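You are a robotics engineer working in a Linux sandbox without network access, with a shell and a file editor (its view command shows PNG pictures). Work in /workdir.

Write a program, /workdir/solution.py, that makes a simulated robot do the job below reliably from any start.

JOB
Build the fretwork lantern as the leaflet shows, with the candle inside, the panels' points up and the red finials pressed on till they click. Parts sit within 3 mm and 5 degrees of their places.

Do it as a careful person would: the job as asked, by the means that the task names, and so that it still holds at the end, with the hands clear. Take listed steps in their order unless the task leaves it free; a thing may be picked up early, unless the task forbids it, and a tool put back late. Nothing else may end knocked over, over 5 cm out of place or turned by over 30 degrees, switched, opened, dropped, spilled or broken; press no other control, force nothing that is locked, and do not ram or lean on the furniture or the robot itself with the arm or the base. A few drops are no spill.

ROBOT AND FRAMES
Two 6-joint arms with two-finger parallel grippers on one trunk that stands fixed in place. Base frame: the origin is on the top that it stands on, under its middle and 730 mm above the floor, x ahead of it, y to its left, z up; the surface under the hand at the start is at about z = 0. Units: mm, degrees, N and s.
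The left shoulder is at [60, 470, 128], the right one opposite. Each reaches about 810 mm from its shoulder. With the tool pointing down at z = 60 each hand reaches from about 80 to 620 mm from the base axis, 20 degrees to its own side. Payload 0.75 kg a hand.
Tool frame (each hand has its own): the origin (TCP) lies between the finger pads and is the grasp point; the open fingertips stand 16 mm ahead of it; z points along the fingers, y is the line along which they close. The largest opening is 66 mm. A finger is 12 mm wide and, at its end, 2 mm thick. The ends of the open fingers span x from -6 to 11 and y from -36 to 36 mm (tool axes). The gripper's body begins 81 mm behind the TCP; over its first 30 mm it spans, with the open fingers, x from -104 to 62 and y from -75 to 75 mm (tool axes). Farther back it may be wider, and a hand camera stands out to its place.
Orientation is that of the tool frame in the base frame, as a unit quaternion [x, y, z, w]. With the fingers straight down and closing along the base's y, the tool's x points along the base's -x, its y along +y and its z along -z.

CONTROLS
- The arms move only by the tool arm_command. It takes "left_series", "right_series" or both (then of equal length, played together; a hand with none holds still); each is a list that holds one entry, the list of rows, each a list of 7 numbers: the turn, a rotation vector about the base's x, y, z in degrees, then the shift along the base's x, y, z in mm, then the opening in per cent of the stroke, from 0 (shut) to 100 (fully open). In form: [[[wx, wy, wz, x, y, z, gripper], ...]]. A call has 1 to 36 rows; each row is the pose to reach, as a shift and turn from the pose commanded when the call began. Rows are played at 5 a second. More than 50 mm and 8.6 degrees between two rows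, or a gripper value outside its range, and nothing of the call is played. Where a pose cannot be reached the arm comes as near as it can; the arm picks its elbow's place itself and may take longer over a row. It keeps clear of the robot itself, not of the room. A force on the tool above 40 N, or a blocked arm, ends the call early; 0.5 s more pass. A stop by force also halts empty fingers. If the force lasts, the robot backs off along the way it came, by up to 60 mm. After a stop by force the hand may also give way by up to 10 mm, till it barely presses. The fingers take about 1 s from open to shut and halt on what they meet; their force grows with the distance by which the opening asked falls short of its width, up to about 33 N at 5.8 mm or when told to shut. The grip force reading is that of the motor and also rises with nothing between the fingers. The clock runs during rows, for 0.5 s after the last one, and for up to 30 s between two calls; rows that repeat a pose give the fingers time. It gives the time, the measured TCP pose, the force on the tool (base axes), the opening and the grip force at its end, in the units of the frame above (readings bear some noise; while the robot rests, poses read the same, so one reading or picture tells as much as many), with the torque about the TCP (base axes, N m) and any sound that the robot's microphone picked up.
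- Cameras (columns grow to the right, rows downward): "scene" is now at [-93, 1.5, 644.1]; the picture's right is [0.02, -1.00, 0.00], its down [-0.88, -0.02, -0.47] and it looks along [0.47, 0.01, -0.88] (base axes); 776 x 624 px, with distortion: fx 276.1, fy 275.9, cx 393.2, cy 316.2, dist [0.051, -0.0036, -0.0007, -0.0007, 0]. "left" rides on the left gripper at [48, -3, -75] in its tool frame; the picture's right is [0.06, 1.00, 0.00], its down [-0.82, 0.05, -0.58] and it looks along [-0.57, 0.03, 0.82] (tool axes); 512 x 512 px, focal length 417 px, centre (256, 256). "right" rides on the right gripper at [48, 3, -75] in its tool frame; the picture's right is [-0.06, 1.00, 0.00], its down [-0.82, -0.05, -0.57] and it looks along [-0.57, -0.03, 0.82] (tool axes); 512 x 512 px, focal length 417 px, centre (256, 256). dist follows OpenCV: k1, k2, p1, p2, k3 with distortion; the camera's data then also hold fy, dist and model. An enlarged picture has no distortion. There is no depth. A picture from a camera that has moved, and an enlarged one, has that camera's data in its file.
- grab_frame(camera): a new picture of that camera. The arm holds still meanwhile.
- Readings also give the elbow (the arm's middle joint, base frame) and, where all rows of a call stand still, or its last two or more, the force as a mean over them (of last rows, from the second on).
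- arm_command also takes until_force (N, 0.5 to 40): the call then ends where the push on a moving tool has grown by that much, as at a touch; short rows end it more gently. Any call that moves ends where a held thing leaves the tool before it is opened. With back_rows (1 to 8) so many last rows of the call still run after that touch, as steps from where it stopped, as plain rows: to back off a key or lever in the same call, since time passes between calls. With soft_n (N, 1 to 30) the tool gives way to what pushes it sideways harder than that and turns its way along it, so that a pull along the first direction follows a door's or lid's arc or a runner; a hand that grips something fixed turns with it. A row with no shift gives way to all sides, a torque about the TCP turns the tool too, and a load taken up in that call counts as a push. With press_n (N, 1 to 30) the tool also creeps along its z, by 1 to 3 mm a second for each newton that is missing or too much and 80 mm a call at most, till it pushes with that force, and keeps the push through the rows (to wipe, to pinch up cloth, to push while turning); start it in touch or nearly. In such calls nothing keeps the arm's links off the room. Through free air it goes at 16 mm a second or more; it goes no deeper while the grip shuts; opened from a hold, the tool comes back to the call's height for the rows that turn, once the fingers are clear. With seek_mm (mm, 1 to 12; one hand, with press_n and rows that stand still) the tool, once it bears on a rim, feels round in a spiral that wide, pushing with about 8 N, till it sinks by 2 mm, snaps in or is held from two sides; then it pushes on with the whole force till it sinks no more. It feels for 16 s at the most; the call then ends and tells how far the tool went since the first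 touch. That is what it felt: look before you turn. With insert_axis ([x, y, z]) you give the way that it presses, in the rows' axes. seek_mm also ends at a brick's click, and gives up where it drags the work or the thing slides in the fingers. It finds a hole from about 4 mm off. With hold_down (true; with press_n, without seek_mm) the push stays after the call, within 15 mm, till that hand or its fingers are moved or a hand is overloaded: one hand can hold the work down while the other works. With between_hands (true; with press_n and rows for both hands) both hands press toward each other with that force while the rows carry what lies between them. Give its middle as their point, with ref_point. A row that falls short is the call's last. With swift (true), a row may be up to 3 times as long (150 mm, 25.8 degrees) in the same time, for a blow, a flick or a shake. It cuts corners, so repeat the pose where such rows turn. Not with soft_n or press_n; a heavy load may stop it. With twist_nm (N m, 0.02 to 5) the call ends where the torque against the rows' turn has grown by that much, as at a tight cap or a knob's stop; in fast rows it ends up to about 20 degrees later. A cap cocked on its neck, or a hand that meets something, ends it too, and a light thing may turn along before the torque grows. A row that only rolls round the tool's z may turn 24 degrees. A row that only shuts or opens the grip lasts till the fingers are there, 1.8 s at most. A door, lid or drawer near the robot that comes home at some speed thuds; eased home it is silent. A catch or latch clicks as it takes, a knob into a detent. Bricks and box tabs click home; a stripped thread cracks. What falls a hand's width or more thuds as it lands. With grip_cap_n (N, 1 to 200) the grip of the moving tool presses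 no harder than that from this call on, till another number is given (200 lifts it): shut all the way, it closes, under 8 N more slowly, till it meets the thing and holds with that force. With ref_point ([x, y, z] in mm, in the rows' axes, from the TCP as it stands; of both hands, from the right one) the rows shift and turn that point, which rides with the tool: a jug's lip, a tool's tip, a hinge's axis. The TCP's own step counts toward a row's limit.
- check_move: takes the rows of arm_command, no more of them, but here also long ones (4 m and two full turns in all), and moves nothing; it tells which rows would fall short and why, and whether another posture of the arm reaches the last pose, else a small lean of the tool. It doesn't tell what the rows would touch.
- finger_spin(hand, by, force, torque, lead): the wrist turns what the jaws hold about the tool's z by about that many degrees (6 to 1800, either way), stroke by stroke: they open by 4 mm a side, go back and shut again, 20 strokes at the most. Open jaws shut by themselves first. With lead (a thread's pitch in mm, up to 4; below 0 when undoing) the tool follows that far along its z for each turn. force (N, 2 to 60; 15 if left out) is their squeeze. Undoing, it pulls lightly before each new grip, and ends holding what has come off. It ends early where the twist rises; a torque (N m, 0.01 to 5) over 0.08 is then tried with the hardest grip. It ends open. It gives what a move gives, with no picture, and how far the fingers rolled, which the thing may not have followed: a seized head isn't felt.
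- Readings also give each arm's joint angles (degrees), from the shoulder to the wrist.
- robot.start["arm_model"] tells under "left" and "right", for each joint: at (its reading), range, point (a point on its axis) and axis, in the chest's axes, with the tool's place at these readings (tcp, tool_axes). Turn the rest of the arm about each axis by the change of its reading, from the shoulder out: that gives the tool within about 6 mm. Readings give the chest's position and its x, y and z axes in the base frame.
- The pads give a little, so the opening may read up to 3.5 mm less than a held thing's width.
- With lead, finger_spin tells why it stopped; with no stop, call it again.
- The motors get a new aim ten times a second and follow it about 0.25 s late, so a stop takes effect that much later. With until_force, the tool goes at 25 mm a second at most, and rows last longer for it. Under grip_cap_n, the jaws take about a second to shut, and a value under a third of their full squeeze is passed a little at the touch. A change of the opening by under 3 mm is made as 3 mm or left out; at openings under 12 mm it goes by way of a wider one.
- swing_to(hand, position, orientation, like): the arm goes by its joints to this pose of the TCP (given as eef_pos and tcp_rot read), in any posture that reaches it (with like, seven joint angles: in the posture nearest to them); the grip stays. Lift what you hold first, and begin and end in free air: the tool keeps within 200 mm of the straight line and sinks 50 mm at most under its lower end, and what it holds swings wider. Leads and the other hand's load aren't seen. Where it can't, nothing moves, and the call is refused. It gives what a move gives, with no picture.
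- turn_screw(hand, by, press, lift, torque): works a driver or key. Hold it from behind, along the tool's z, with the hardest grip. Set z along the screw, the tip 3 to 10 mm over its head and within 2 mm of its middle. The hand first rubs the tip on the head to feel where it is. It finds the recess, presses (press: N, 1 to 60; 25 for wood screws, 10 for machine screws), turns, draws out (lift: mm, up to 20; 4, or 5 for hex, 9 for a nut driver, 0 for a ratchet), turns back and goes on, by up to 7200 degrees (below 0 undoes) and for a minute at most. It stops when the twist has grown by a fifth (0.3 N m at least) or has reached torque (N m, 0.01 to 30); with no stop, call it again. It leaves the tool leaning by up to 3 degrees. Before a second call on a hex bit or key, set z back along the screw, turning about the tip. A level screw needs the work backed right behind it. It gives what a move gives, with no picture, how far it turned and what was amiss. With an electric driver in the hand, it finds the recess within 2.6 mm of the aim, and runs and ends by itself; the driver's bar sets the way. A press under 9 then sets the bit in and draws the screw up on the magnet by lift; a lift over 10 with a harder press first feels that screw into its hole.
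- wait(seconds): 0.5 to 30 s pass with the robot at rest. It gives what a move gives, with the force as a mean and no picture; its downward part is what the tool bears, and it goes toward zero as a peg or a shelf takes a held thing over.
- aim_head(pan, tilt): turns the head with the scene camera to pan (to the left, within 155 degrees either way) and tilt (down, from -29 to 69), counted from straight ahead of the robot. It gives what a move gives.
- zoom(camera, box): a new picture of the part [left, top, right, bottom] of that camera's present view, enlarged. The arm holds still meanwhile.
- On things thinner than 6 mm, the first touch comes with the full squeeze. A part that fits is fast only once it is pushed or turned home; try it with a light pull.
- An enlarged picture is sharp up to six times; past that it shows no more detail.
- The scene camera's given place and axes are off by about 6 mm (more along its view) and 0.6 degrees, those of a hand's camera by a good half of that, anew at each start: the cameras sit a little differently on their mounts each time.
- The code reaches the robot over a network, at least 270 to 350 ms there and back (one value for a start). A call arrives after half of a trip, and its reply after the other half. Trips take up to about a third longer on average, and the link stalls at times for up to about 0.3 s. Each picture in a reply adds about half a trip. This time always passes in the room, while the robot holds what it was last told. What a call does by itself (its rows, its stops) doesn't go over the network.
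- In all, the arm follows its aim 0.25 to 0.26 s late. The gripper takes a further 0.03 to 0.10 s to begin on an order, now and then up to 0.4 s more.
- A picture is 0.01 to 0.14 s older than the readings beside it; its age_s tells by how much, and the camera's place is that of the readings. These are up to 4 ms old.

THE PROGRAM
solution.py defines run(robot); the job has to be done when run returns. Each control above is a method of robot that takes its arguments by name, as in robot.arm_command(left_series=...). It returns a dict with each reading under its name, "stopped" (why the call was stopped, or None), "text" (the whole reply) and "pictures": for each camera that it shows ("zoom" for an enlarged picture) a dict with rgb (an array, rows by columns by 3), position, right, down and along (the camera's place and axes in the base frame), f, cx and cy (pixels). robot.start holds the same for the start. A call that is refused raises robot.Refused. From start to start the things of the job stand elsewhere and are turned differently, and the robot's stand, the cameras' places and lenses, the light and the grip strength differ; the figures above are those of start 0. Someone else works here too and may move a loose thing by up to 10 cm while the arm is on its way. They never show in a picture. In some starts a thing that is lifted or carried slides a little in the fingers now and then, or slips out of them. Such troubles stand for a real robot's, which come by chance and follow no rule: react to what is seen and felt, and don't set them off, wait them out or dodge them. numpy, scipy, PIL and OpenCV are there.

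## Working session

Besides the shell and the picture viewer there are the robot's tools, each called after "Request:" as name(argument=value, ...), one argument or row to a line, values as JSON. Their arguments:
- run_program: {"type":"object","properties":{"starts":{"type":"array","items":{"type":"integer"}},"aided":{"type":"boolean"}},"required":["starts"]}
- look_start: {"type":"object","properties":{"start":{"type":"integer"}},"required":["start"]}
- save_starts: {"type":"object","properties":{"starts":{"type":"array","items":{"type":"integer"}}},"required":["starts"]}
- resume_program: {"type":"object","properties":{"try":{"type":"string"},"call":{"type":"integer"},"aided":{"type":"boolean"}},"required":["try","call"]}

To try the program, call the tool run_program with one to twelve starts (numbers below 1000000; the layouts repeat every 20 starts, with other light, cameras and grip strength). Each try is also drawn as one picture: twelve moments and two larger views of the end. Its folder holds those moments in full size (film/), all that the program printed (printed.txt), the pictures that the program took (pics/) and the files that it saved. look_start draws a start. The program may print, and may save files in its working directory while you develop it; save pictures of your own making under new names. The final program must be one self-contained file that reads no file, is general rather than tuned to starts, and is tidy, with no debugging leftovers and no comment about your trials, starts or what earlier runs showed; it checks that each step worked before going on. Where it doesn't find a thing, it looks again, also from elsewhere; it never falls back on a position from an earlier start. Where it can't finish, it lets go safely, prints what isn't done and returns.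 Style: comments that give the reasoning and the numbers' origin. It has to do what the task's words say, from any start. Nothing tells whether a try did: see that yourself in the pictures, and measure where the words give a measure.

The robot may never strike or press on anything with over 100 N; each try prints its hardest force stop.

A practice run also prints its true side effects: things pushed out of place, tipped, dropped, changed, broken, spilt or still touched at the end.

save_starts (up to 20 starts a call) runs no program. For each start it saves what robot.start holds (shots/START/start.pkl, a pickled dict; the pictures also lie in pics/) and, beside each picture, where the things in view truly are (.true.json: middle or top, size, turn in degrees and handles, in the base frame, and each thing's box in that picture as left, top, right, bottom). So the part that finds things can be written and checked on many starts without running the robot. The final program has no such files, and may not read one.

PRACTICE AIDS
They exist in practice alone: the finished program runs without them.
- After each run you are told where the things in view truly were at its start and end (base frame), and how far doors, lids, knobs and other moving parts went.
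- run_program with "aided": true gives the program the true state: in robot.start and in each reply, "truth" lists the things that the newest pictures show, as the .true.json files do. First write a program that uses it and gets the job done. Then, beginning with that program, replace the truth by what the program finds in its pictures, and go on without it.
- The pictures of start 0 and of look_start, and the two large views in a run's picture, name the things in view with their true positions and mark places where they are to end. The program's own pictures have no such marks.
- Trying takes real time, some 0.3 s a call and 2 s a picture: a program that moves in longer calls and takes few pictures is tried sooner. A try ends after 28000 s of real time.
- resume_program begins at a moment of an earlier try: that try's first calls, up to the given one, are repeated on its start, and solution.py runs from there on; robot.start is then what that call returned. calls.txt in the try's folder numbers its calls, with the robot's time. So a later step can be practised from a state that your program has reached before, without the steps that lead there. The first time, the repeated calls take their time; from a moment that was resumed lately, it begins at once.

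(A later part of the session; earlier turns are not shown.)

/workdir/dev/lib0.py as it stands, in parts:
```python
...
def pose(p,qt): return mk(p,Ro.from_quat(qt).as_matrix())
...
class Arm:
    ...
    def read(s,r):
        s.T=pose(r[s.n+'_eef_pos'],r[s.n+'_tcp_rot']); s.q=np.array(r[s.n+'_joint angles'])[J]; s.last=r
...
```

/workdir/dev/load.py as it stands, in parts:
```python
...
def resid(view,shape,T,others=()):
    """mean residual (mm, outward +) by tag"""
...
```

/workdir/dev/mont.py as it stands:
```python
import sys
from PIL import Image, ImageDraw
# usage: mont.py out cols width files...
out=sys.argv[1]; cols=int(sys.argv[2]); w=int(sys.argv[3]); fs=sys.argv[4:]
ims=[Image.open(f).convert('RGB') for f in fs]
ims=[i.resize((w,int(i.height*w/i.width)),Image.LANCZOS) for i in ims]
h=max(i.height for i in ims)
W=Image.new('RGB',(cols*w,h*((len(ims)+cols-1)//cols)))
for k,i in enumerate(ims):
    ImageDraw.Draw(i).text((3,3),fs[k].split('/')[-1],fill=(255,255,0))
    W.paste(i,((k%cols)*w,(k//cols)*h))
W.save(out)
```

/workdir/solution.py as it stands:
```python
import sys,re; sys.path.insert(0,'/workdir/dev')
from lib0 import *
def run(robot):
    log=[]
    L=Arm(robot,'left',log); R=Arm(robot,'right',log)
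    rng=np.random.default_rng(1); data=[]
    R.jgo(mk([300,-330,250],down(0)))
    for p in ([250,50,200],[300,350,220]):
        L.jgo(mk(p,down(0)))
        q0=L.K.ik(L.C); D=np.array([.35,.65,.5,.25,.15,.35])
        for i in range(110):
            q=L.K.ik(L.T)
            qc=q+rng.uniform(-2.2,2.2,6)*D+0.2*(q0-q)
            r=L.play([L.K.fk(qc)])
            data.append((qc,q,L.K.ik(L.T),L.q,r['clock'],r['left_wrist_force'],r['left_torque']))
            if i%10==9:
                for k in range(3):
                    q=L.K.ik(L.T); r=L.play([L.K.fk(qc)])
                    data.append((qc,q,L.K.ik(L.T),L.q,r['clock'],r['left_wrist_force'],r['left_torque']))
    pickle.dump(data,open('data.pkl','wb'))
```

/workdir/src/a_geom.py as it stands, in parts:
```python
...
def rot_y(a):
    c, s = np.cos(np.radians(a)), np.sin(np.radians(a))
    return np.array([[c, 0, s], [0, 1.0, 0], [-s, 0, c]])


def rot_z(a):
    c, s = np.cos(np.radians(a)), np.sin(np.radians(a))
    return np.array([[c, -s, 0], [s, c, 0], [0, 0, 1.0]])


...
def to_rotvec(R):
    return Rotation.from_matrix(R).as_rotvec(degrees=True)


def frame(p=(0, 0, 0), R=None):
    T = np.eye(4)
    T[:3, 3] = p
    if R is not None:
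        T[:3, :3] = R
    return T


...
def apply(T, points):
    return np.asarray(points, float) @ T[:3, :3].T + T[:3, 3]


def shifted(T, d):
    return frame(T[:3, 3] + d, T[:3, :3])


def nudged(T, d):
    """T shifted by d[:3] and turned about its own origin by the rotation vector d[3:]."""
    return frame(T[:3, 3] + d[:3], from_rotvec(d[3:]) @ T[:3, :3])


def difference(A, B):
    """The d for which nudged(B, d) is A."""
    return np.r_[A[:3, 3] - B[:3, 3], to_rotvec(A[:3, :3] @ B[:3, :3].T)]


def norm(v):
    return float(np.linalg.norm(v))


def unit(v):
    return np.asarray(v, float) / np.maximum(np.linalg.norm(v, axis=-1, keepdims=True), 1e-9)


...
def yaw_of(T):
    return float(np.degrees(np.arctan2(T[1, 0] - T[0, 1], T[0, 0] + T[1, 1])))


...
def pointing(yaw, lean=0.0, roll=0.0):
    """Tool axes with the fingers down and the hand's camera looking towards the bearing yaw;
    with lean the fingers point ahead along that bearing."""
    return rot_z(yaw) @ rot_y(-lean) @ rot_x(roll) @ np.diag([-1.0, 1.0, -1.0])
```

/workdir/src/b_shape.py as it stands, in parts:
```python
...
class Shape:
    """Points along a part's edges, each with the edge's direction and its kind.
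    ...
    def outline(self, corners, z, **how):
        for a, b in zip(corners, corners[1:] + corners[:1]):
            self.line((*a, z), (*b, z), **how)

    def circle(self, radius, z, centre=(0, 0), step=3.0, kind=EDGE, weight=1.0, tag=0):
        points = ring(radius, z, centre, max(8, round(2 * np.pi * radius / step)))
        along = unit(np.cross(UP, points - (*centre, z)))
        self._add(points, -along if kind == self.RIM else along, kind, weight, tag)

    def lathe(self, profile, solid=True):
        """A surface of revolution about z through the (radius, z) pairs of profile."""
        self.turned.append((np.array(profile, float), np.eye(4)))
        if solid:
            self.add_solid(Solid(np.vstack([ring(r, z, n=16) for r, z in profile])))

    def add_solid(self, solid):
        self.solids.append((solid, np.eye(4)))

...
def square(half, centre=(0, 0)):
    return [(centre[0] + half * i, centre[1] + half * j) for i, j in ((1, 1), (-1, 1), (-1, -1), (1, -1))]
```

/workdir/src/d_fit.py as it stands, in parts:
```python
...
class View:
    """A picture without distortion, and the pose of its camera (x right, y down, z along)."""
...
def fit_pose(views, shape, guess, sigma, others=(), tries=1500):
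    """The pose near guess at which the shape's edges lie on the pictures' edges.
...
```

View /tmp/m.png

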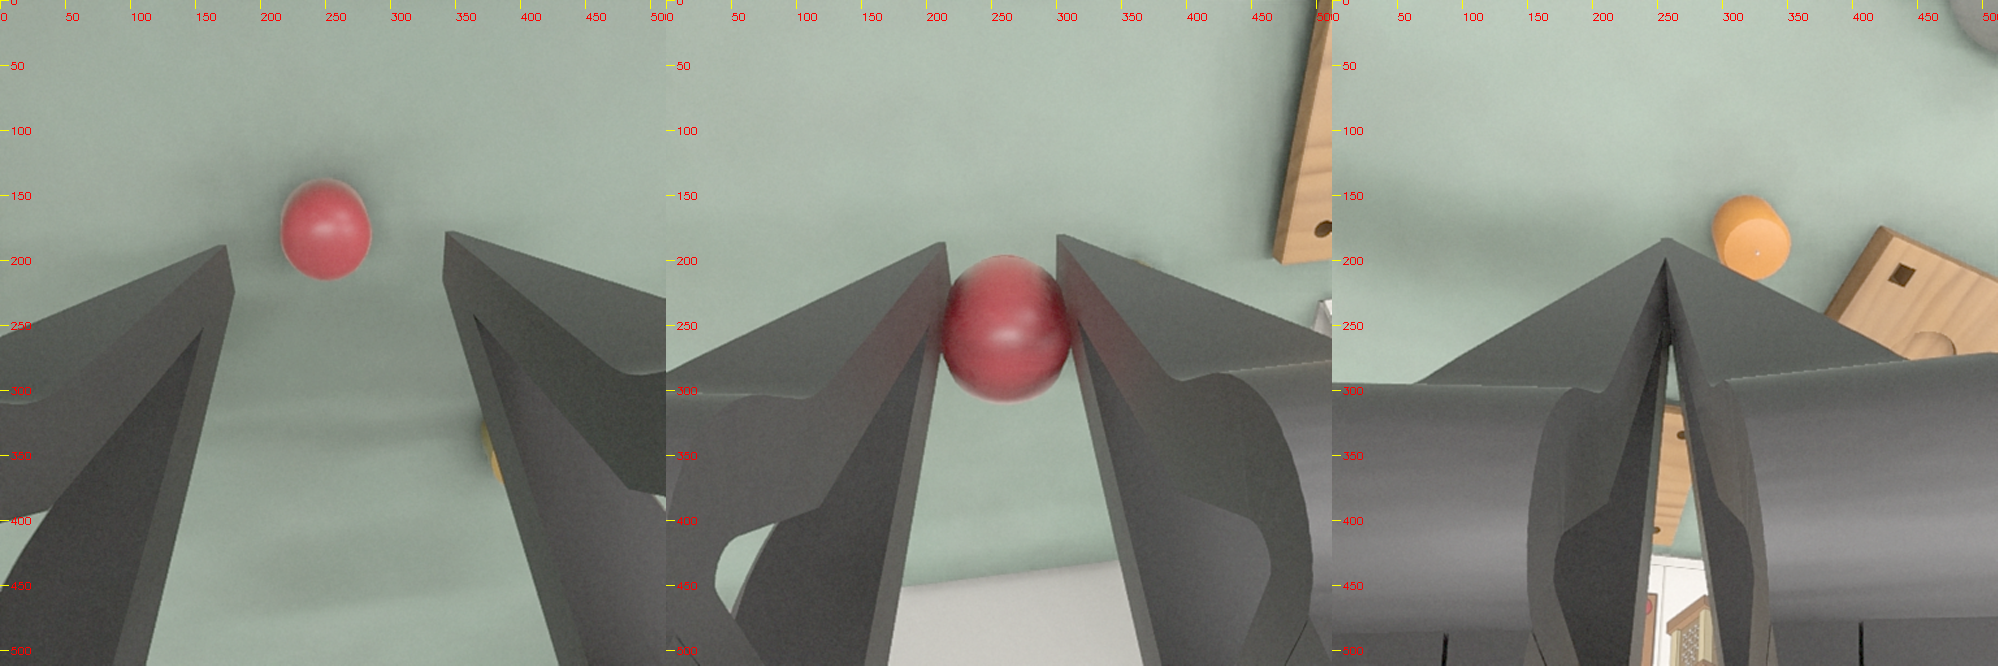

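```bash
cd /workdir; cat > src/c_parts.py <<'E'


# ----------------------------------------------------------------------------
# The kit's parts, measured in close-up pictures. Each part's origin is the middle of the
# face that it stands on; a post's is the middle of its shoulder, above the tenon.
# ----------------------------------------------------------------------------
PITCH = 46.5            # from the lantern's axis to a post's, along each side
FOOT_TOP = 22.0
RECESS_RADIUS, RECESS_DEPTH = 23.65, 4.0
TENON, POST_BODY, PIN = 18.0, 104.0, 20.0
PANEL_HALF, PANEL_HEIGHT = 40.5, 104.0
ROOF_THICK, ROOF_HOLE = 10.0, 25.0
CORNERS = square(PITCH)


def make_foot():
    s = Shape()
    s.outline(square(64), FOOT_TOP - 0.5, step=6, weight=0.5, tag=1)
    s.outline(square(64), 0.3, step=8, weight=0.3, tag=2)
    for corner in CORNERS:
        s.outline(square(6.2, corner)[::-1], FOOT_TOP, step=2, kind=Shape.RIM, tag=3)
    s.circle(RECESS_RADIUS, FOOT_TOP, step=4, weight=0.7, tag=4)
    s.add_solid(box((-64, 64), (-64, 64), (0, FOOT_TOP - 0.5)))
    return s


def make_post():
    """The grooves are in the faces towards -x and -y."""
    s = Shape()
    w, floor = 2.4, -5.5        # a groove's half width, and where its floor lies
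    section = [(10, 10), (-10, 10), (-10, w), (floor, w), (floor, -w), (-10, -w), (-10, -10),
               (-w, -10), (-w, floor), (w, floor), (w, -10), (10, -10)]
    for z, tag in ((0, 1), (POST_BODY, 2)):
        s.outline(section, z, step=1.5, tag=tag)
    for x, y in section:
        if max(abs(x), abs(y)) == 10:
            s.line((x, y, 0), (x, y, POST_BODY), step=5, tag=3 if abs(x) == abs(y) else 4)
    s.outline(square(6), -TENON, step=2, tag=5)
    for x, y in square(6):
        s.line((x, y, -TENON), (x, y, 0), tag=6)
    s.lathe([(4, POST_BODY), (4, POST_BODY + PIN - 2), (2.5, POST_BODY + PIN)])
    for x, y in (((floor, 10), (floor, 10)), ((-10, 10), (w, 10)), ((w, 10), (-10, 10)), ((-10, -w), (-10, -w))):
        s.add_solid(box(x, y, (0, POST_BODY)))
    s.add_solid(box((-6, 6), (-6, 6), (-TENON, 0)))
    return s


def make_panel():
    s = Shape()
    rim = [(PANEL_HALF * i, 2 * j) for i, j in square(1)]
    for z, tag in ((0, 1), (PANEL_HEIGHT, 2)):
        s.outline(rim, z, step=3, tag=tag)
    for x, y in rim:
        s.line((x, y, 0), (x, y, PANEL_HEIGHT), step=4, tag=3)
    s.add_solid(box((-PANEL_HALF, PANEL_HALF), (-2, 2), (0, PANEL_HEIGHT)))
    return s


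def make_roof():
    s = Shape()
    s.outline(square(62), ROOF_THICK - 0.5, step=6, weight=0.5, tag=1)
    s.outline(square(62), 0.5, step=8, weight=0.3, tag=2)
    for corner in CORNERS:
        s.circle(4.4, ROOF_THICK, corner, step=1.5, kind=Shape.RIM, tag=3)
    s.circle(ROOF_HOLE, ROOF_THICK, step=4, tag=4)
    s.add_solid(box((-62, 62), (-62, 62), (0.5, ROOF_THICK - 0.5)))
    return s


FOOT, POST, PANEL, ROOF = make_foot(), make_post(), make_panel(), make_roof()
E
cat > src/e_arm.py <<'E'


# ----------------------------------------------------------------------------
# An arm. Its joints read up to five degrees off and stick within a dead band, so every move
# is worked out in joint angles, corrected for both, and only then turned into rows.
# ----------------------------------------------------------------------------
class Trouble(Exception):
    """A step that didn't work out, in words."""


class Arm:
    # Link lengths and the upper arm's crank (mm, degrees), fitted to the readings.
    UPPER, CRANK, FORE, HAND = 305.85, 11.21, 300.0, 199.7
    # Joint ranges with a margin. The waist is refused beyond -55 and 76 degrees ("would meet the
    # robot's body"), and the wrist is kept bent, away from the posture where two of its axes line up.
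    LOW = np.array([-50.0, -95.0, 24.0, -150.0, 12.0, -170.0])
    HIGH = np.array([75.0, 68.0, 165.0, 150.0, 123.0, 170.0])
    STROKE = 66.0

    def __init__(self, robot, name):
        self.robot, self.name = robot, name
        self.side = 1 if name == "right" else -1
        self.shoulder = np.array([60.0, -470.0 * self.side, 128.1])
        self.errors = np.zeros(12)      # of the joints' zeros, then of the camera's mount
        self._read(robot.start)
        self.mount = inv(self.forward(self.q)) @ View(robot.start["pictures"][name]).pose
        self.aim = self.q.copy()        # the joint angles last commanded
        self.asked = self.STROKE        # the opening last commanded
        # Half widths of the dead bands, and for each joint the covariance of its aim and its band.
        self.band = np.array([0.45, 0.7, 0.58, 0.2, 0.16, 0.42])
        self.doubt = np.array([np.diag([b, 0.3 * b]) ** 2 for b in self.band])

    # -- kinematics --
    def links(self, q):
        """The elbow, the wrist and the tool's pose for true joint angles."""
        R = rot_z(self.side * q[0])
        elbow = self.shoulder + R @ rot_y(q[1] + self.CRANK)[:, 2] * self.UPPER
        R = R @ rot_y(q[1] + q[2])
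        wrist = elbow + R[:, 2] * self.FORE
        R = R @ rot_z(self.side * q[3]) @ rot_y(q[4]) @ rot_z(self.side * q[5])
        return elbow, wrist, frame(wrist + R[:, 2] * self.HAND, R)

    def forward(self, q):
        return self.links(q)[2]

    def backward(self, T):
        w = T[:3, 3] - self.HAND * T[:3, 2] - self.shoulder
        far = norm(w)
        if not 20 < far < self.UPPER + self.FORE:
            return None
        bearing = np.degrees(np.arctan2(w[1], w[0]))
        slope = np.degrees(np.arctan2(np.hypot(w[0], w[1]), w[2]))
        upper = slope - np.degrees(np.arccos((self.UPPER ** 2 + far ** 2 - self.FORE ** 2) / (2 * self.UPPER * far)))
        fore = slope + np.degrees(np.arccos((self.FORE ** 2 + far ** 2 - self.UPPER ** 2) / (2 * self.FORE * far)))
        M = (rot_z(bearing) @ rot_y(fore)).T @ T[:3, :3]
        return np.array([self.side * bearing, upper - self.CRANK, fore - upper + self.CRANK,
                         self.side * np.degrees(np.arctan2(M[1, 2], M[0, 2])),
                         np.degrees(np.arccos(np.clip(M[2, 2], -1, 1))),
                         self.side * np.degrees(np.arctan2(M[2, 1], -M[2, 0]))])

    def tool_at(self, q):
        """The tool's true pose at these readings."""
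        return self.forward(q + self.errors[:6])

    def camera_at(self, q, errors=None):
        errors = self.errors if errors is None else errors
        return self.forward(q + errors[:6]) @ nudged(self.mount, errors[6:])

    def joints_for(self, T, margin=0.0):
        """The readings at which the tool truly is at T, or None where that is out of reach."""
        q = self.backward(T)
        if q is None:
            return None
        q = q - self.errors[:6]
        return q if (q > self.LOW + margin).all() and (q < self.HIGH - margin).all() else None

    @property
    def tool(self):
        return self.tool_at(self.q)

    # -- readings --
    def _read(self, reply):
        """The joints' readings are rounded to 0.1 degrees, which is a millimetre at the tool,
        so the three large joints are taken from the tool's position."""
        self.reply = reply
        q = np.delete(np.array(reply[self.name + "_joint angles"], float), 2)
        here = self.forward(q)[:3, 3]
        J = np.array([self.forward(q + 0.1 * step)[:3, 3] - here for step in np.eye(6)[:3]]).T / 0.1
        q[:3] += np.linalg.solve(J.T @ J + np.eye(3), J.T @ (reply[self.name + "_eef_pos"] - here))
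        self.q = q
        self.opening = reply[self.name + "_opening"]

    def look(self, towards=None, zoom=1.0):
        """A picture from the hand's camera; enlarged about the point towards, if zoom is over 1."""
        if zoom > 1:
            c = apply(inv(self.camera_at(self.q)), towards)
            half = 256 / zoom
            u, v = np.clip(256 + 417 * c[:2] / c[2], half, 512 - half)
            reply = self.robot.zoom(camera=self.name, box=[float(k) for k in (u - half, v - half, u + half, v + half)])
            view = View(reply["pictures"]["zoom"])
        else:
            view = View(self.robot.grab_frame(camera=self.name)["pictures"][self.name])
        # An enlarged picture is turned towards the middle of its box: take that turn out of its pose.
        turn = np.eye(4)
        if zoom > 1:
            turn[:3, :3] = (self.forward(self.q) @ self.mount)[:3, :3].T @ view.pose[:3, :3]
        view.q = self.q = self.backward(view.pose @ inv(turn) @ inv(self.mount))
        view.pose = self.camera_at(view.q) @ turn
        view.tool = self.tool_at(view.q)
        return view

    # -- moves --
    def play(self, aims, opening=None, free=True, **how):
        """Commands these joint angles, one row each. Returns whether all rows were played.
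        In a free move, which touches nothing, the place where the arm stops tells of its dead bands."""
        if opening is not None:
            self.asked = float(np.clip(opening, 0, self.STROKE))
        for first in range(0, len(aims), 36):
            part, start, before = np.array(aims[first:first + 36]), self.forward(self.aim), self.q
            rows = [np.r_[np.roll(difference(self.forward(a), start), 3), 100 * self.asked / self.STROKE].tolist()
                    for a in part]
            self._read(self.robot.arm_command(**{self.name + "_series": [rows]}, **how))
            if self.reply["stopped"] or "out of reach" in self.reply["text"]:
                self.lose_aim()
                return False
            self.aim = part[-1].copy()
            if free:
                self._learn(before, part)
        return True

    def lose_aim(self):
        """After a stop the command lies somewhere near the arm; the next moves will tell where."""
        self.aim = self.q.copy()
        self.doubt[:, 0, 0] += (2 * self.band) ** 2

    def _learn(self, before, aims):
        """A Kalman step for each joint: it comes to rest one band short of its aim."""
        guess, way = before.copy(), np.zeros(6)
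        for aim in aims:
            dragged = np.clip(guess, aim - self.band, aim + self.band)
            way = np.where(dragged != guess, np.sign(dragged - guess), way)
            guess = dragged
        moved = self.q - before
        way = np.where((way == 0) & (np.abs(moved) > 0.4 * self.band), np.sign(moved), way)
        travel = min(np.abs(moved).max() / 20, 1.0)
        for j in np.flatnonzero(way):
            P = self.doubt[j] + np.diag([0.02 + 0.15 * travel, 0.003 + 0.03 * travel]) ** 2
            rest = guess[j] if guess[j] != before[j] else self.aim[j] - way[j] * self.band[j]
            H = np.array([1.0, -way[j]])
            gain = P @ H / (H @ P @ H + (0.2 * self.band[j]) ** 2)
            change = gain * (self.q[j] - rest)
            self.aim[j] += change[0]
            self.band[j] = np.clip(self.band[j] + change[1], 0.08, 1.2)
            self.doubt[j] = P - np.outer(gain, H @ P)

    def follow(self, path, **how):
        """Takes the joints through the readings in path, each aim a dead band ahead of its joint."""
        path = np.array(path)
        steps = np.diff(np.vstack([self.q, path]), axis=0)
        way, aims = np.zeros(6), []
        busy = np.abs(path - self.q).max(axis=0) > 0.08 * self.band
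        for q, step in zip(path, steps):
            way = np.where(busy & (np.abs(step) > 1e-4), np.sign(step), way)
            aims.append(q + way * self.band)
        return self.play(aims, **how)

    def between(self, a, b, pace):
        """Joint angles from a to b, easing in and out, with at most pace mm a row."""
        poses = [self.forward(a + (b - a) * t) for t in np.linspace(0, 1, 9)]
        steps = np.array([difference(B, A) for A, B in zip(poses, poses[1:])])
        need = 8 * max(np.linalg.norm(steps[:, :3], axis=1).max() / pace,
                       np.linalg.norm(steps[:, 3:], axis=1).max() / 6.5)
        speed = np.r_[0.4, np.ones(max(int(np.ceil(need - 1)), 0)), 0.45, 0.15]
        return a + (b - a) * (np.cumsum(speed) / speed.sum())[:, None]

    def swing(self, q, pace=34.0, **how):
        return self.follow(self.between(self.q, q, pace), **how)

    def line(self, T, pace=10.0, start=None):
        """The joint angles along the straight line to the tool pose T, at pace mm a row."""
        start = self.tool if start is None else start
        d = difference(T, start)
        n = int(max(1, np.ceil(norm(d[:3]) / pace), np.ceil(norm(d[3:]) / 5)))
        path = [self.joints_for(nudged(start, d * k / n), margin=-1.0) for k in range(1, n + 1)]
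        if any(q is None for q in path):
            raise Trouble(f"the {self.name} arm can't reach that far")
        return path

    def slide(self, T, pace=10.0, **how):
        path = self.line(T, pace)
        return self.follow(path + path[-1:], **how)

    def settle(self, T, within=0.4, point=(0, 0, 0), tries=6):
        """Brings the tool to T in small steps, till the given point of it (tool frame) is that near."""
        for _ in range(tries):
            if norm(apply(self.tool, point) - apply(T, point)) < within and norm(difference(self.tool, T)[3:]) < 0.5:
                return True
            self.slide(T, pace=5.0)
        return False

    def grip(self, opening, **how):
        self.play([self.q] * 2, opening=opening, free=False, **how)
        return self.opening
E
cat > dev/build.py <<'E'
"""build.py [tail...]: solution.py = src/*.py (+ a development tail)"""
import glob,sys
text=''.join(open(f).read() for f in sorted(glob.glob('/workdir/src/*.py')))
for t in sys.argv[1:]:
    text+='\n\n'+open(t).read()
open('/workdir/solution.py','w').write(text)
compile(text,'solution.py','exec')
print(len(text.split('\n')),'lines')
E
python3 - <<'E'
import json
for f in ('runs/005_start0/pics/042_right.json','runs/004_start0/pics/027_zoom.json','runs/004_start0/pics/026_right.json','runs/004_start0/pics/025_left.json','runs/005_start0/pics/011_zoom.json'):
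    print(open('/workdir/'+f).read()[:900].replace('\n','').replace('  ',''))
import pickle
l=pickle.load(open('/workdir/runs/004_start0/log.pkl','rb'))
import numpy as np
np.set_printoptions(precision=6)
for x in l:
    if x[0]=='pic': p={k:v for k,v in x[2].items() if k!='rgb'}
print(p)
E
```

```text
{"position": [292.2, -351.9, 136.3], "right": [0.0543, 0.9985, -0.0066], "down": [0.8204, -0.0409, 0.5702], "along": [0.5691, -0.0363, -0.8214], "f": 416.9, "cx": 256.0, "cy": 256.0, "age_s": 0.028}
{"position": [171.5, -62.6, 199.1], "right": [-0.9975, 0.0404, 0.0575], "down": [0.0682, 0.3551, 0.9323], "along": [0.0173, 0.934, -0.357], "f": 1778.7, "cx": 253.9, "cy": 526.5, "age_s": 0.035}
{"position": [171.5, -62.6, 199.1], "right": [-0.9975, 0.0404, 0.0576], "down": [0.0682, 0.3552, 0.9323], "along": [0.0173, 0.934, -0.357], "f": 416.9, "cx": 256.0, "cy": 256.0, "age_s": 0.027}
{"position": [124.3, 169.4, 238.2], "right": [-0.0598, 0.9977, 0.0339], "down": [0.8241, 0.0302, 0.5657], "along": [0.5633, 0.0617, -0.8239], "f": 416.9, "cx": 256.0, "cy": 256.0, "age_s": 0.047}
{"position": [-93.0, 1.5, 644.1], "right": [0.0225, -0.9997, 0.0], "down": [-0.8833, -0.0199, -0.4684], "along": [0.4683, 0.0105, -0.8835], "f": 1518.5, "cx": 758.7, "cy": 447.5, "age_s": 0.028}
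{'position': array([171.6, -62.6, 199.1]), 'right': array([-0.9975,  0.0404,  0.0575]), 'down': array([0.0682, 0.355 , 0.9324]), 'along': array([ 0.0173,  0.934 , -0.3569]), 'f': 1778.7, 'cx': 196.3, 'cy': -344.3, 'age_s': 0.043}
```

```bash
cd /workdir; python3 - <<'E'
s=open('src/e_arm.py').read()
a=s.index("        # An enlarged picture is turned"); b=s.index("        view.tool = self.tool_at(view.q)")
s=s[:a]+"        view.q = self.q = self.backward(view.pose @ inv(self.mount))\n        view.pose = self.camera_at(view.q)\n"+s[b:]
open('src/e_arm.py','w').write(s)
E
cat > src/f_calib.py <<'E'


# ----------------------------------------------------------------------------
# Calibration. Pictures of the foot from many postures give the errors of each arm's joint
# zeros and camera mount; those alone explain the true poses to about 0.3 mm.
# ----------------------------------------------------------------------------
class Calibration:
    # Spread of the errors: joint zeros (degrees), then the mount (mm, degrees).
    ARM_SIGMA = np.array([1.2, 1.2, 1.2, 3.0, 3.0, 3.0, 3.0, 3.0, 3.0, 0.35, 0.35, 0.35])
    # What the model leaves unexplained in one picture (mm, degrees).
    REST = np.diag([0.25, 0.25, 0.25, 0.1, 0.1, 0.1]) ** 2

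    def __init__(self, arms):
        self.arms = list(arms)
        self.sigma = np.tile(self.ARM_SIGMA, len(self.arms))
        self.state = np.zeros(len(self.sigma))      # the arms' errors, then six for each place of the foot
        self.covariance = np.diag(self.sigma ** 2)
        self.places = []
        self.sights = []

    def new_place(self, guess, shift, turn):
        """The foot lies flat on the table, somewhere near guess."""
        sigma = [shift, shift, 1.0, 0.1, 0.1, turn]
        self.places.append(guess)
        self.sigma, self.state = np.r_[self.sigma, sigma], np.r_[self.state, np.zeros(6)]
        grown = np.diag(self.sigma ** 2)
        grown[:-6, :-6] = self.covariance
        self.covariance = grown

    @property
    def foot(self):
        return nudged(self.places[-1], self.state[-6:])

    def _columns(self, arm, place):
        return np.r_[12 * self.arms.index(arm) + np.arange(12), 12 * len(self.arms) + 6 * place + np.arange(6)]

    def _miss(self, arm, q, seen, place):
        """How far a sight of the foot (its pose in the camera's frame) is from the foot, and the Jacobian."""
        columns = self._columns(arm, place)

        def miss(x):
            return difference(arm.camera_at(q, x[:12]) @ seen, nudged(self.places[place], x[12:]))

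        here = miss(self.state[columns])
        J = np.zeros((6, len(self.state)))
        J[:, columns] = np.array([miss(self.state[columns] + 0.01 * step) - here for step in np.eye(18)]).T / 0.01
        return here, J

    def jacobian(self, arm, q):
        return self._miss(arm, q, inv(arm.camera_at(q)) @ self.foot, len(self.places) - 1)[1]

    def observe(self, arm, view, others):
        """Fits the foot in a picture from the arm's camera and learns from it. Returns whether it was found."""
        J = self.jacobian(arm, view.q)
        spread = J @ self.covariance @ J.T * 1.5 + 9 * self.REST
        fit = fit_pose([view], FOOT, self.foot, spread, others, tries=5000 if np.trace(spread) > 40 else 1000)
        fit = fit_pose([view], FOOT, fit.pose, [2, 2, 2, 1, 1, 1], others, tries=300)
        if fit.support < 0.7 or fit.count < 90:
            return False
        self.sights.append((arm, view.q, inv(view.pose) @ fit.pose, len(self.places) - 1,
                            np.linalg.inv(fit.covariance + self.REST)))
        for _ in range(2):
            H = np.diag(self.sigma ** -2.0)
            g = H @ self.state
            for *sight, weight in self.sights:
                miss, J = self._miss(*sight)
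                weight = weight / (1 + miss @ weight @ miss / 30)       # a wrong fit mustn't spoil the rest
                H, g = H + J.T @ weight @ J, g + J.T @ weight @ miss
            self.covariance = np.linalg.inv(H)
            self.state = self.state - self.covariance @ g
        for k, each in enumerate(self.arms):
            each.errors = self.state[12 * k:12 * k + 12]
        return True

    def postures(self, arm, count):
        """Reachable postures from which the camera has the foot in the part of its picture above the fingers."""
        rng, found = np.random.default_rng(len(self.sights)), []
        for _ in range(60 * count):
            R = pointing(rng.uniform(-180, 180), rng.uniform(-25, 45), rng.uniform(-25, 25))
            sight = unit([rng.uniform(-0.15, 0.15), -0.3, 1.0]) * rng.uniform(230, 330)
            q = arm.joints_for(frame(apply(self.foot, [0, 0, FOOT_TOP]) - R @ apply(arm.mount, sight), R), margin=3)
            if q is not None:
                found.append(q)
        return found[:count]

    def worth(self, arm, q):
        """What a picture from this posture would tell, in nats."""
        J = self.jacobian(arm, q)
        return 0.5 * np.linalg.slogdet(np.eye(6) + np.linalg.solve(self.REST, J @ self.covariance @ J.T))[1]
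E
cat > dev/common.py <<'E'
# ---- development helpers ----
import pickle,time,sys
np.set_printoptions(precision=2,suppress=True,linewidth=200)
def truth(robot,name,reply=None):
    out=[]
    for t in (reply or robot.start)['truth']:
        if name in t['name']:
            z=t['foot_top_z'][0]+(TENON if name=='post' else 0)
            out.append(frame([t['centre'][0],t['centre'][1],z],rot_z(t['yaw'])))
    return out
def goto(arm,T,z=None,**k):
    """crude safe travel"""
    z=z or 210
    a=arm.tool
    if a[2,3]<z-5: arm.slide(shifted(a,[0,0,z-a[2,3]]),pace=25)
    B=shifted(T,[0,0,max(0,z-T[2,3])])
    q=arm.joints_for(B)
    if q is None: raise Trouble('goto %s'%arm.backward(B))
    arm.swing(q,**k)
    if T[2,3]<z: arm.slide(T,pace=20)
def calibrate(cal,arm,n):
    for i in range(n):
        qs=[q for q in cal.postures(arm,120) if arm.tool_at(q)[2,3]>185 and min(arm.tool_at(arm.q+(q-arm.q)*t)[2,3] for t in (.25,.5,.75))>180][:40]
        q=max(qs,key=lambda q:cal.worth(arm,q)-np.abs(q-arm.q).max()/100)
        arm.swing(q); v=arm.look(); ok=cal.observe(arm,v,[])
        if not ok: print('calib miss',arm.name,i)
def keep(v):
    return dict(rgb=v.rgb,position=v.pose[:3,3],right=v.pose[:3,0],down=v.pose[:3,1],along=v.pose[:3,2],f=v.f,cx=v.centre[0]+.5,cy=v.centre[1]+.5,tool=getattr(v,'tool',None))
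def aim_at(arm,P,R,dist,up=-0.3):
    return frame(np.array(P)-R@apply(arm.mount,unit([0,up,1.])*dist),R)
def park(arm):
    goto(arm,frame([300,-340*arm.side,280],pointing(0)))
E
cat > dev/t_measure.py <<'E'
def run(robot):
    L,R=Arm(robot,'left'),Arm(robot,'right')
    park(L);park(R)
    cal=Calibration([L,R]); cal.new_place(truth(robot,'foot')[0],3,2)
    t=time.time()
    calibrate(cal,L,9); park(L); calibrate(cal,R,9); park(R)
    print('time',time.time()-t,L.reply['clock'])
    print(L.errors,R.errors,cal.foot[:3,3],yaw_of(cal.foot),sep='\n'); print(np.sqrt(np.diag(cal.covariance)))
    print(np.array([cal._miss(*s[:4])[0] for s in cal.sights]).std(axis=0))
    print(L.band,R.band)
    pickle.dump((L.errors,R.errors,cal.foot),open('cal.pkl','wb'))
    out={}
    rng=np.random.default_rng(0)
    def views(arm,name,P,dist,zoom,n,zmin,T):
        got=0
        for k in range(3000):
            Rm=pointing(rng.uniform(-180,180),rng.uniform(-25,60),rng.uniform(-15,15))
            G=aim_at(arm,P,Rm,dist); q=arm.joints_for(G,3)
            if q is None: continue
            body=apply(G,list(itertools.product((-104,62),(-75,75),(-81,-111))))
            if G[2,3]<zmin or body[:,2].min()<zmin+20 or body[:,0].max()>440 or np.hypot(body[:,0],body[:,1]).min()<100: continue
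            if any(norm(to_rotvec(v['tool'][:3,:3].T@Rm))<35 for v in out.get(name,(0,[]))[1]): continue
            goto(arm,G,z=200)
            out.setdefault(name,(T,[]))[1].append(keep(arm.look(P,zoom))); got+=1
            if got==n: break
        print(name,got)
    posts=truth(robot,'post'); panels=truth(robot,'panel')
    views(L,'posttop',apply(posts[3],[0,0,108]),160,4,6,172,posts[3])
    views(L,'post',apply(posts[3],[0,0,60]),240,1.7,5,172,posts[3])
    views(L,'panel',apply(panels[3],[0,0,70]),240,1.7,5,172,panels[3])
    park(L)
    for name,P,dist,zoom in (('foot',[0,0,22],200,3),('roof',[0,0,10],230,1.3),('cup',[0,0,7],190,3),('votive',[0,0,20],200,3),('finial',[0,0,12],190,5),('cowl',[0,0,20],220,3)):
        T=truth(robot,name)[0]
        views(R,name,apply(T,P),dist,zoom,5,70,T)
    pickle.dump(out,open('views.pkl','wb'))
    # the right hand as the left camera sees it
    goto(L,frame([300,130,260],pointing(-90,55)))
    hands=[]
    for yaw,op in ((0,66),(90,66),(-90,0),(0,0),(45,30)):
        goto(R,frame([300,-130,230],pointing(yaw))); R.grip(op)
        hands.append((keep(L.look()),R.tool,R.opening,keep(L.look(apply(R.tool,[0,0,-25]),2.2))))
    pickle.dump(hands,open('hands.pkl','wb'))
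E
python3 dev/build.py dev/common.py dev/t_measure.py
```

```text
823 lines
```

Request:
run_program(
  starts=[0],
  aided=true,
)

```text
start 0: the program crashed; ended at 355 s after 138 calls; force stops 0; side effects: none; picture: runs/010_start0/film.png
truly, at the start (base frame, mm): lantern foot middle [220.0, 24.0, 11.0], turned 168.0 degrees; grooved post middle [173.0, 336.0, 75.0], turned 0.0 degrees; fretwork panel middle [303.0, 322.0, 56.0], turned 0.0 degrees; grooved post middle [173.0, 282.0, 75.0], turned 90.0 degrees; fretwork panel middle [303.0, 268.0, 56.0], turned 0.0 degrees; grooved post middle [173.0, 228.0, 75.0], turned -90.0 degrees; fretwork panel middle [303.0, 218.0, 56.0], turned 0.0 degrees; grooved post middle [173.0, 174.0, 75.0], turned 0.0 degrees; fretwork panel middle [303.0, 168.0, 56.0], turned 0.0 degrees; brass candle cup middle [429.0, -285.0, 7.0], turned 40.0 degrees; votive candle middle [160.0, -102.0, 20.0], turned -34.0 degrees; lantern roof middle [348.0, -155.0, 17.0], turned -90.0 degrees; brass cowl middle [40.0, -316.0, 20.0], turned -137.0 degrees; wooden finial middle [341.0, -352.0, 12.0], turned -132.0 degrees; wooden finial middle [384.0, 98.0, 12.0], turned -40.0 degrees; wooden finial middle [362.0, 46.0, 12.0], turned -123.0 degrees
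truly, at the end (base frame, mm): lantern foot middle [220.0, 24.0, 11.0], turned 168.0 degrees; grooved post middle [173.0, 336.0, 75.0], turned 0.0 degrees; fretwork panel middle [303.0, 322.0, 56.0], turned 0.0 degrees; grooved post middle [173.0, 282.0, 75.0], turned 90.0 degrees; fretwork panel middle [303.0, 268.0, 56.0], turned 0.0 degrees; grooved post middle [173.0, 228.0, 75.0], turned -90.0 degrees; fretwork panel middle [303.0, 218.0, 56.0], turned 0.0 degrees; grooved post middle [173.0, 174.0, 75.0], turned 0.0 degrees; fretwork panel middle [303.0, 168.0, 56.0], turned 0.0 degrees; brass candle cup middle [429.0, -285.0, 7.0], turned 40.0 degrees; votive candle middle [160.0, -102.0, 20.0], turned -34.0 degrees; lantern roof middle [348.0, -155.0, 17.0], turned -90.0 degrees; brass cowl middle [40.0, -316.0, 20.0], turned -137.0 degrees; wooden finial middle [341.0, -352.0, 12.0], turned -132.0 degrees; wooden finial middle [384.0, 98.0, 12.0], turned -40.0 degrees; wooden finial middle [362.0, 46.0, 12.0], turned -123.0 degrees
time 50.93178677558899 52.4
[-1.11  0.48 -0.73  0.35  1.93 -1.01  4.44  0.5  -5.58 -0.13 -0.25  0.  ]
[-1.89 -0.22  0.26  5.21 -1.07 -0.94  3.54 -0.3  -2.56  0.42  0.45 -0.01]
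[225.65  27.63   0.04]
168.71297059980347
[0.1  0.12 0.1  0.06 0.1  0.39 0.47 0.6  0.46 0.1  0.1  0.35 0.08 0.1  0.08 0.06 0.08 0.38 0.45 0.6  0.49 0.09 0.09 0.35 0.74 0.36 0.69 0.07 0.07 0.14]
[0.31 0.27 0.35 0.19 0.16 0.08]
[0.27 0.71 0.89 0.26 0.75 0.16] [0.39 0.79 0.63 0.38 0.08 0.12]
posttop 6
post 5
panel 5
foot 5
roof 5
Traceback (most recent call last):
  File "solution.py", line 814, in run
    views(R,name,apply(T,P),dist,zoom,5,70,T)
    ~~~~~^^^^^^^^^^^^^^^^^^^^^^^^^^^^^^^^^^^^
  File "solution.py", line 803, in views
    goto(arm,G,z=200)
    ~~~~^^^^^^^^^^^^^
  File "solution.py", line 764, in goto
    if q is None: raise Trouble('goto %s'%arm.backward(B))
                  ^^^^^^^^^^^^^^^^^^^^^^^^^^^^^^^^^^^^^^^^
<run_path>.Trouble: goto [  36.23  -10.77  111.63  -15.98   56.03 -172.68]
```

```bash
cd /workdir; cat > /tmp/b.py <<'E'
exec(open('/workdir/dev/load.py').read())
from scipy.optimize import least_squares
class Rb: pass
data={}
for s in (0,3,6):
    rb=Rb(); rb.start=pickle.load(open(f'/workdir/shots/{s}/start.pkl','rb'))
    log=pickle.load(open(f'/workdir/runs/008_start{s}/log.pkl','rb'))
    arms={n:Arm(rb,n) for n in ('left','right')}
    pics=[x for x in log if x[0]=='pic']
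    import json
    t=[t for t in json.load(open(f'/workdir/shots/{s}/pics/000_scene.true.json'))['things'] if 'foot' in t['name']][0]
    F=frame([*t['centre'][:2],0],rot_z(t['yaw']))
    cal=Calibration(arms.values()); cal.new_place(F,3,2)
    obs=[]
    for k,x in enumerate(pics):
        a=arms[x[1]]; v=View(x[2]); v.q=a.backward(v.pose@inv(a.mount)); v.pose=a.camera_at(v.q)
        if sum(s_[0] is a for s_ in cal.sights)<8:
            cal.observe(a,v,[]); v.pose=a.camera_at(v.q)
        fit=fit_pose([v],FOOT,cal.foot,[3,3,3,1,1,1])
        if fit.support>.75 and fit.count>90:
            obs.append((x[1],v.q,inv(v.pose)@fit.pose,fit.covariance,resid(v,FOOT,fit.pose)))
    print(s,len(obs),len(pics),cal.foot[:3,3]-F[:3,3],yaw_of(cal.foot)-yaw_of(F))
    print({k:np.round(np.median([o[4][k] for o in obs if k in o[4]]),2) for k in (1,2,3,4)})
    data[s]=(obs,F,{n:a.mount for n,a in arms.items()})
pickle.dump(data,open('/tmp/obs.pkl','wb'))
E
python3 /tmp/b.py
```

```text
0 75 78 [5.49 3.86 0.63] 0.968791433884121
{1: np.float64(0.07), 2: np.float64(0.32), 3: np.float64(0.12), 4: np.float64(0.03)}
3 75 78 [-4.41  0.76 -1.13] -0.16577073888264238
{1: np.float64(0.09), 2: np.float64(0.25), 3: np.float64(0.14), 4: np.float64(0.01)}
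6 77 78 [ 3.31  3.26 -0.11] 0.19018327018714842
{1: np.float64(0.11), 2: np.float64(0.14), 3: np.float64(0.23), 4: np.float64(-0.02)}
```

```bash
cd /workdir; cat > /tmp/c.py <<'E'
exec(open('/workdir/dev/load.py').read())
from scipy.optimize import least_squares
class Rb: pass
data=pickle.load(open('/tmp/obs.pkl','rb'))
for s,(obs,F,mounts) in data.items():
  rb=Rb(); rb.start=pickle.load(open(f'/workdir/shots/{s}/start.pkl','rb'))
  for n in ('left','right'):
    a=Arm(rb,n); O=[o for o in obs if o[0]==n]
    W=[np.linalg.cholesky(np.linalg.inv(o[3]+np.diag([.15,.15,.15,.05,.05,.05])**2)).T for o in O]
    for mode in ('plain','sag','sag+f','sag+f+base'):
        def res(x,raw=False):
            out=[]
            for o,w in zip(O,W):
                q=o[1]; e=x[:12].copy()
                el,wr,T=a.links(q); com=wr+110*T[:3,2]
                u=rot_z(a.side*q[0])[:,0]
                if 'sag' in mode:
                    e[1]+=x[18]*((0.8*el+0.8*wr+1.0*com-2.6*a.shoulder)@u)/1000
                    e[2]+=x[19]*((0.6*wr+1.0*com-1.6*el)@u)/1000
                    e[4]+=x[20]*((com-wr)@u)/110
                Z=o[2].copy()
                if '+f' in mode: Z[2,3]*=1+x[21]/100
                C=a.camera_at(q,e)
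                if 'base' in mode: C=shifted(C,x[22:25])
                d=difference(C@Z,nudged(F,x[12:18]))
                out.append(d if raw else w@d)
            if raw: return np.array(out)
            fs=[.3,.3,.05,.01,.01,.3] if 'base' in mode else [9,9,.05,.01,.01,.3]
            return np.r_[np.concatenate(out),x[:12]/Calibration.ARM_SIGMA,x[12:18]/fs,x[18:22]/1,x[22:]/8]
        r=least_squares(res,np.zeros(25),loss='soft_l1',f_scale=2)
        print(s,n[0],mode.ljust(10),'rms',res(r.x,True).std(axis=0),'q',r.x[:6].round(1),'m',r.x[6:12].round(1),'F',r.x[12:14].round(1),r.x[18:].round(1))
E
python3 /tmp/c.py
```

```text
0 l plain      rms [0.14 0.2  0.27 0.05 0.06 0.02] q [ 0.3  0.2 -0.5  0.5  1.7 -0.3] m [ 4.   0.6 -3.5  0.1 -0.2 -0. ] F [-5.5 -1.8] [0. 0. 0. 0. 0. 0. 0.]
0 l sag        rms [0.14 0.21 0.27 0.06 0.06 0.02] q [ 0.3  0.3 -0.2  0.5  1.7 -0.3] m [ 4.   0.7 -3.4  0.1 -0.2 -0. ] F [-5.4 -1.9] [-0.1 -0.8  0.1  0.   0.   0.   0. ]
0 l sag+f      rms [0.15 0.17 0.18 0.06 0.07 0.03] q [ 0.2  0.3 -0.2  0.5  1.7 -0.4] m [ 2.5  0.9 -1.2  0.1 -0.2 -0. ] F [-5.1 -1.7] [-0.1 -0.6  0.1 -1.1  0.   0.   0. ]
0 l sag+f+base rms [0.15 0.17 0.18 0.06 0.07 0.03] q [ 0.2  0.3 -0.2  0.5  1.7 -0.4] m [ 2.5  0.9 -1.2  0.1 -0.2 -0. ] F [-0. -0.] [-0.1 -0.6  0.1 -1.1  5.   1.7  0. ]
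0 r plain      rms [0.15 0.18 0.25 0.09 0.1  0.05] q [-1.9 -0.2  0.2  5.2 -1.2 -0.4] m [ 2.7 -0.  -1.5  0.4  0.6 -0. ] F [6.7 4.9] [0. 0. 0. 0. 0. 0. 0.]
0 r sag        rms [0.16 0.18 0.23 0.09 0.1  0.05] q [-1.9 -0.3  0.3  5.2 -1.2 -0.5] m [ 2.7 -0.  -1.5  0.4  0.6 -0. ] F [6.7 4.8] [ 0.1 -0.3  0.1  0.   0.   0.   0. ]
0 r sag+f      rms [0.15 0.17 0.19 0.08 0.09 0.05] q [-2.  -0.3  0.4  5.2 -1.2 -0.5] m [ 1.8 -0.1 -0.   0.4  0.6 -0. ] F [6.9 4.6] [ 0.  -0.4  0.1 -0.7  0.   0.   0. ]
0 r sag+f+base rms [0.15 0.18 0.19 0.08 0.09 0.04] q [-2.  -0.2  0.3  5.2 -1.2 -0.5] m [ 1.8 -0.1  0.1  0.4  0.6 -0. ] F [0. 0.] [ 0.  -0.3  0.1 -0.7 -6.9 -4.8  0.5]
3 l plain      rms [0.17 0.22 0.25 0.07 0.09 0.03] q [ 1.2  0.5 -0.3 -3.6 -0.5 -3.1] m [-0.1 -1.  -4.4 -0.2  0.2  0. ] F [1.2 3.7] [0. 0. 0. 0. 0. 0. 0.]
3 l sag        rms [0.18 0.21 0.25 0.07 0.09 0.03] q [ 1.2  0.5 -0.1 -3.6 -0.5 -3. ] m [-0.1 -1.  -4.5 -0.2  0.2  0. ] F [1.1 3.8] [ 0.  -0.4  0.   0.   0.   0.   0. ]
3 l sag+f      rms [0.17 0.21 0.21 0.07 0.09 0.03] q [ 1.2  0.5 -0.2 -3.6 -0.5 -3.1] m [-0.9 -1.  -3.2 -0.2  0.1  0. ] F [1.3 3.9] [ 0.  -0.2 -0.  -0.6  0.   0.   0. ]
3 l sag+f+base rms [0.17 0.21 0.21 0.07 0.09 0.03] q [ 1.2  0.5 -0.2 -3.6 -0.5 -3.1] m [-0.9 -1.  -3.2 -0.2  0.1  0. ] F [0. 0.] [ 0.  -0.2 -0.  -0.6 -1.3 -3.8  0.2]
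3 r plain      rms [0.16 0.21 0.31 0.06 0.06 0.03] q [ 0.2  0.2 -0.3 -1.7  2.1 -2.9] m [-1.6  1.8  1.  -0.  -0.1 -0.1] F [-3.6 -1. ] [0. 0. 0. 0. 0. 0. 0.]
3 r sag        rms [0.16 0.21 0.32 0.06 0.06 0.03] q [ 0.2  0.2 -0.1 -1.7  2.1 -2.9] m [-1.6  1.8  1.  -0.  -0.1 -0.1] F [-3.7 -1. ] [-0.  -0.3 -0.   0.   0.   0.   0. ]
3 r sag+f      rms [0.16 0.18 0.26 0.06 0.07 0.03] q [ 0.2  0.3  0.1 -1.7  2.1 -2.9] m [-2.6  1.7  2.6 -0.  -0.1 -0.1] F [-3.4 -1.1] [-0.1 -0.7  0.  -0.8  0.   0.   0. ]
3 r sag+f+base rms [0.16 0.18 0.26 0.06 0.07 0.03] q [ 0.2  0.2  0.1 -1.7  2.1 -2.9] m [-2.6  1.7  2.4 -0.  -0.1 -0.1] F [-0. -0.] [-0.1 -0.7 -0.  -0.8  3.5  1.3 -0.6]
6 l plain      rms [0.17 0.19 0.32 0.08 0.07 0.04] q [ 0.9  0.1 -0.2 -3.5 -0.8  1. ] m [ 0.9 -1.7 -6.  -0.2 -0.3  0. ] F [3.8 2.9] [0. 0. 0. 0. 0. 0. 0.]
6 l sag        rms [0.17 0.18 0.32 0.08 0.07 0.04] q [ 0.9  0.1 -0.3 -3.5 -0.8  1. ] m [ 0.8 -1.7 -5.8 -0.2 -0.3  0. ] F [3.9 3. ] [0.1 0.2 0.1 0.  0.  0.  0. ]
6 l sag+f      rms [0.17 0.15 0.24 0.09 0.07 0.04] q [ 0.9  0.1 -0.3 -3.5 -0.7  1. ] m [-0.7 -1.6 -3.5 -0.2 -0.3  0. ] F [4. 3.] [ 0.   0.1  0.1 -1.1  0.   0.   0. ]
6 l sag+f+base rms [0.17 0.15 0.24 0.09 0.07 0.04] q [ 0.9  0.2 -0.3 -3.5 -0.8  1. ] m [-0.7 -1.6 -3.3 -0.2 -0.3  0. ] F [0. 0.] [ 0.   0.1  0.2 -1.1 -4.1 -2.8  0.4]
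6 r plain      rms [0.2  0.18 0.21 0.07 0.09 0.04] q [-0.2 -0.   0.1  1.4 -2.3 -0.4] m [-2.4 -0.2 -4.  -0.   0.2 -0. ] F [4.8 2.2] [0. 0. 0. 0. 0. 0. 0.]
6 r sag        rms [0.19 0.16 0.24 0.07 0.09 0.04] q [-0.2  0.2  0.4  1.4 -2.3 -0.4] m [-2.4 -0.2 -4.1 -0.   0.2 -0. ] F [4.7 2.5] [-0.2 -0.8  0.   0.   0.   0.   0. ]
6 r sag+f      rms [0.18 0.14 0.22 0.07 0.09 0.04] q [-0.2  0.3  0.4  1.4 -2.3 -0.4] m [-3.4 -0.3 -2.6 -0.   0.1 -0. ] F [4.9 2.5] [-0.2 -0.9  0.  -0.7  0.   0.   0. ]
6 r sag+f+base rms [0.18 0.14 0.22 0.07 0.08 0.03] q [-0.2  0.4  0.4  1.4 -2.3 -0.4] m [-3.4 -0.3 -2.4 -0.   0.1 -0. ] F [0. 0.] [-0.3 -0.8  0.  -0.8 -4.9 -2.7  0.6]
```

```bash
cd /workdir; ls runs/010_start0/pics/*.png | xargs -n1 basename | tr '\n' ' '; f=$(ls runs/010_start0/pics/*zoom.png); python3 dev/mont.py /tmp/m.png 6 330 $f
```

```text
000_left.png 000_right.png 000_scene.png 005_left.png 008_left.png 010_left.png 013_left.png 016_left.png 018_left.png 021_left.png 023_left.png 026_left.png 030_right.png 033_right.png 035_right.png 038_right.png 041_right.png 043_right.png 046_right.png 048_right.png 051_right.png 058_zoom.png 061_zoom.png 064_zoom.png 069_zoom.png 074_zoom.png 078_zoom.png 081_zoom.png 084_zoom.png 088_zoom.png 091_zoom.png 093_zoom.png 097_zoom.png 099_zoom.png 102_zoom.png 105_zoom.png 109_zoom.png 115_zoom.png 119_zoom.png 124_zoom.png 128_zoom.png 133_zoom.png 137_zoom.png 142_zoom.png 146_zoom.png 151_zoom.png 155_zoom.png 160_zoom.png 164_zoom.png 169_zoom.png 
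```

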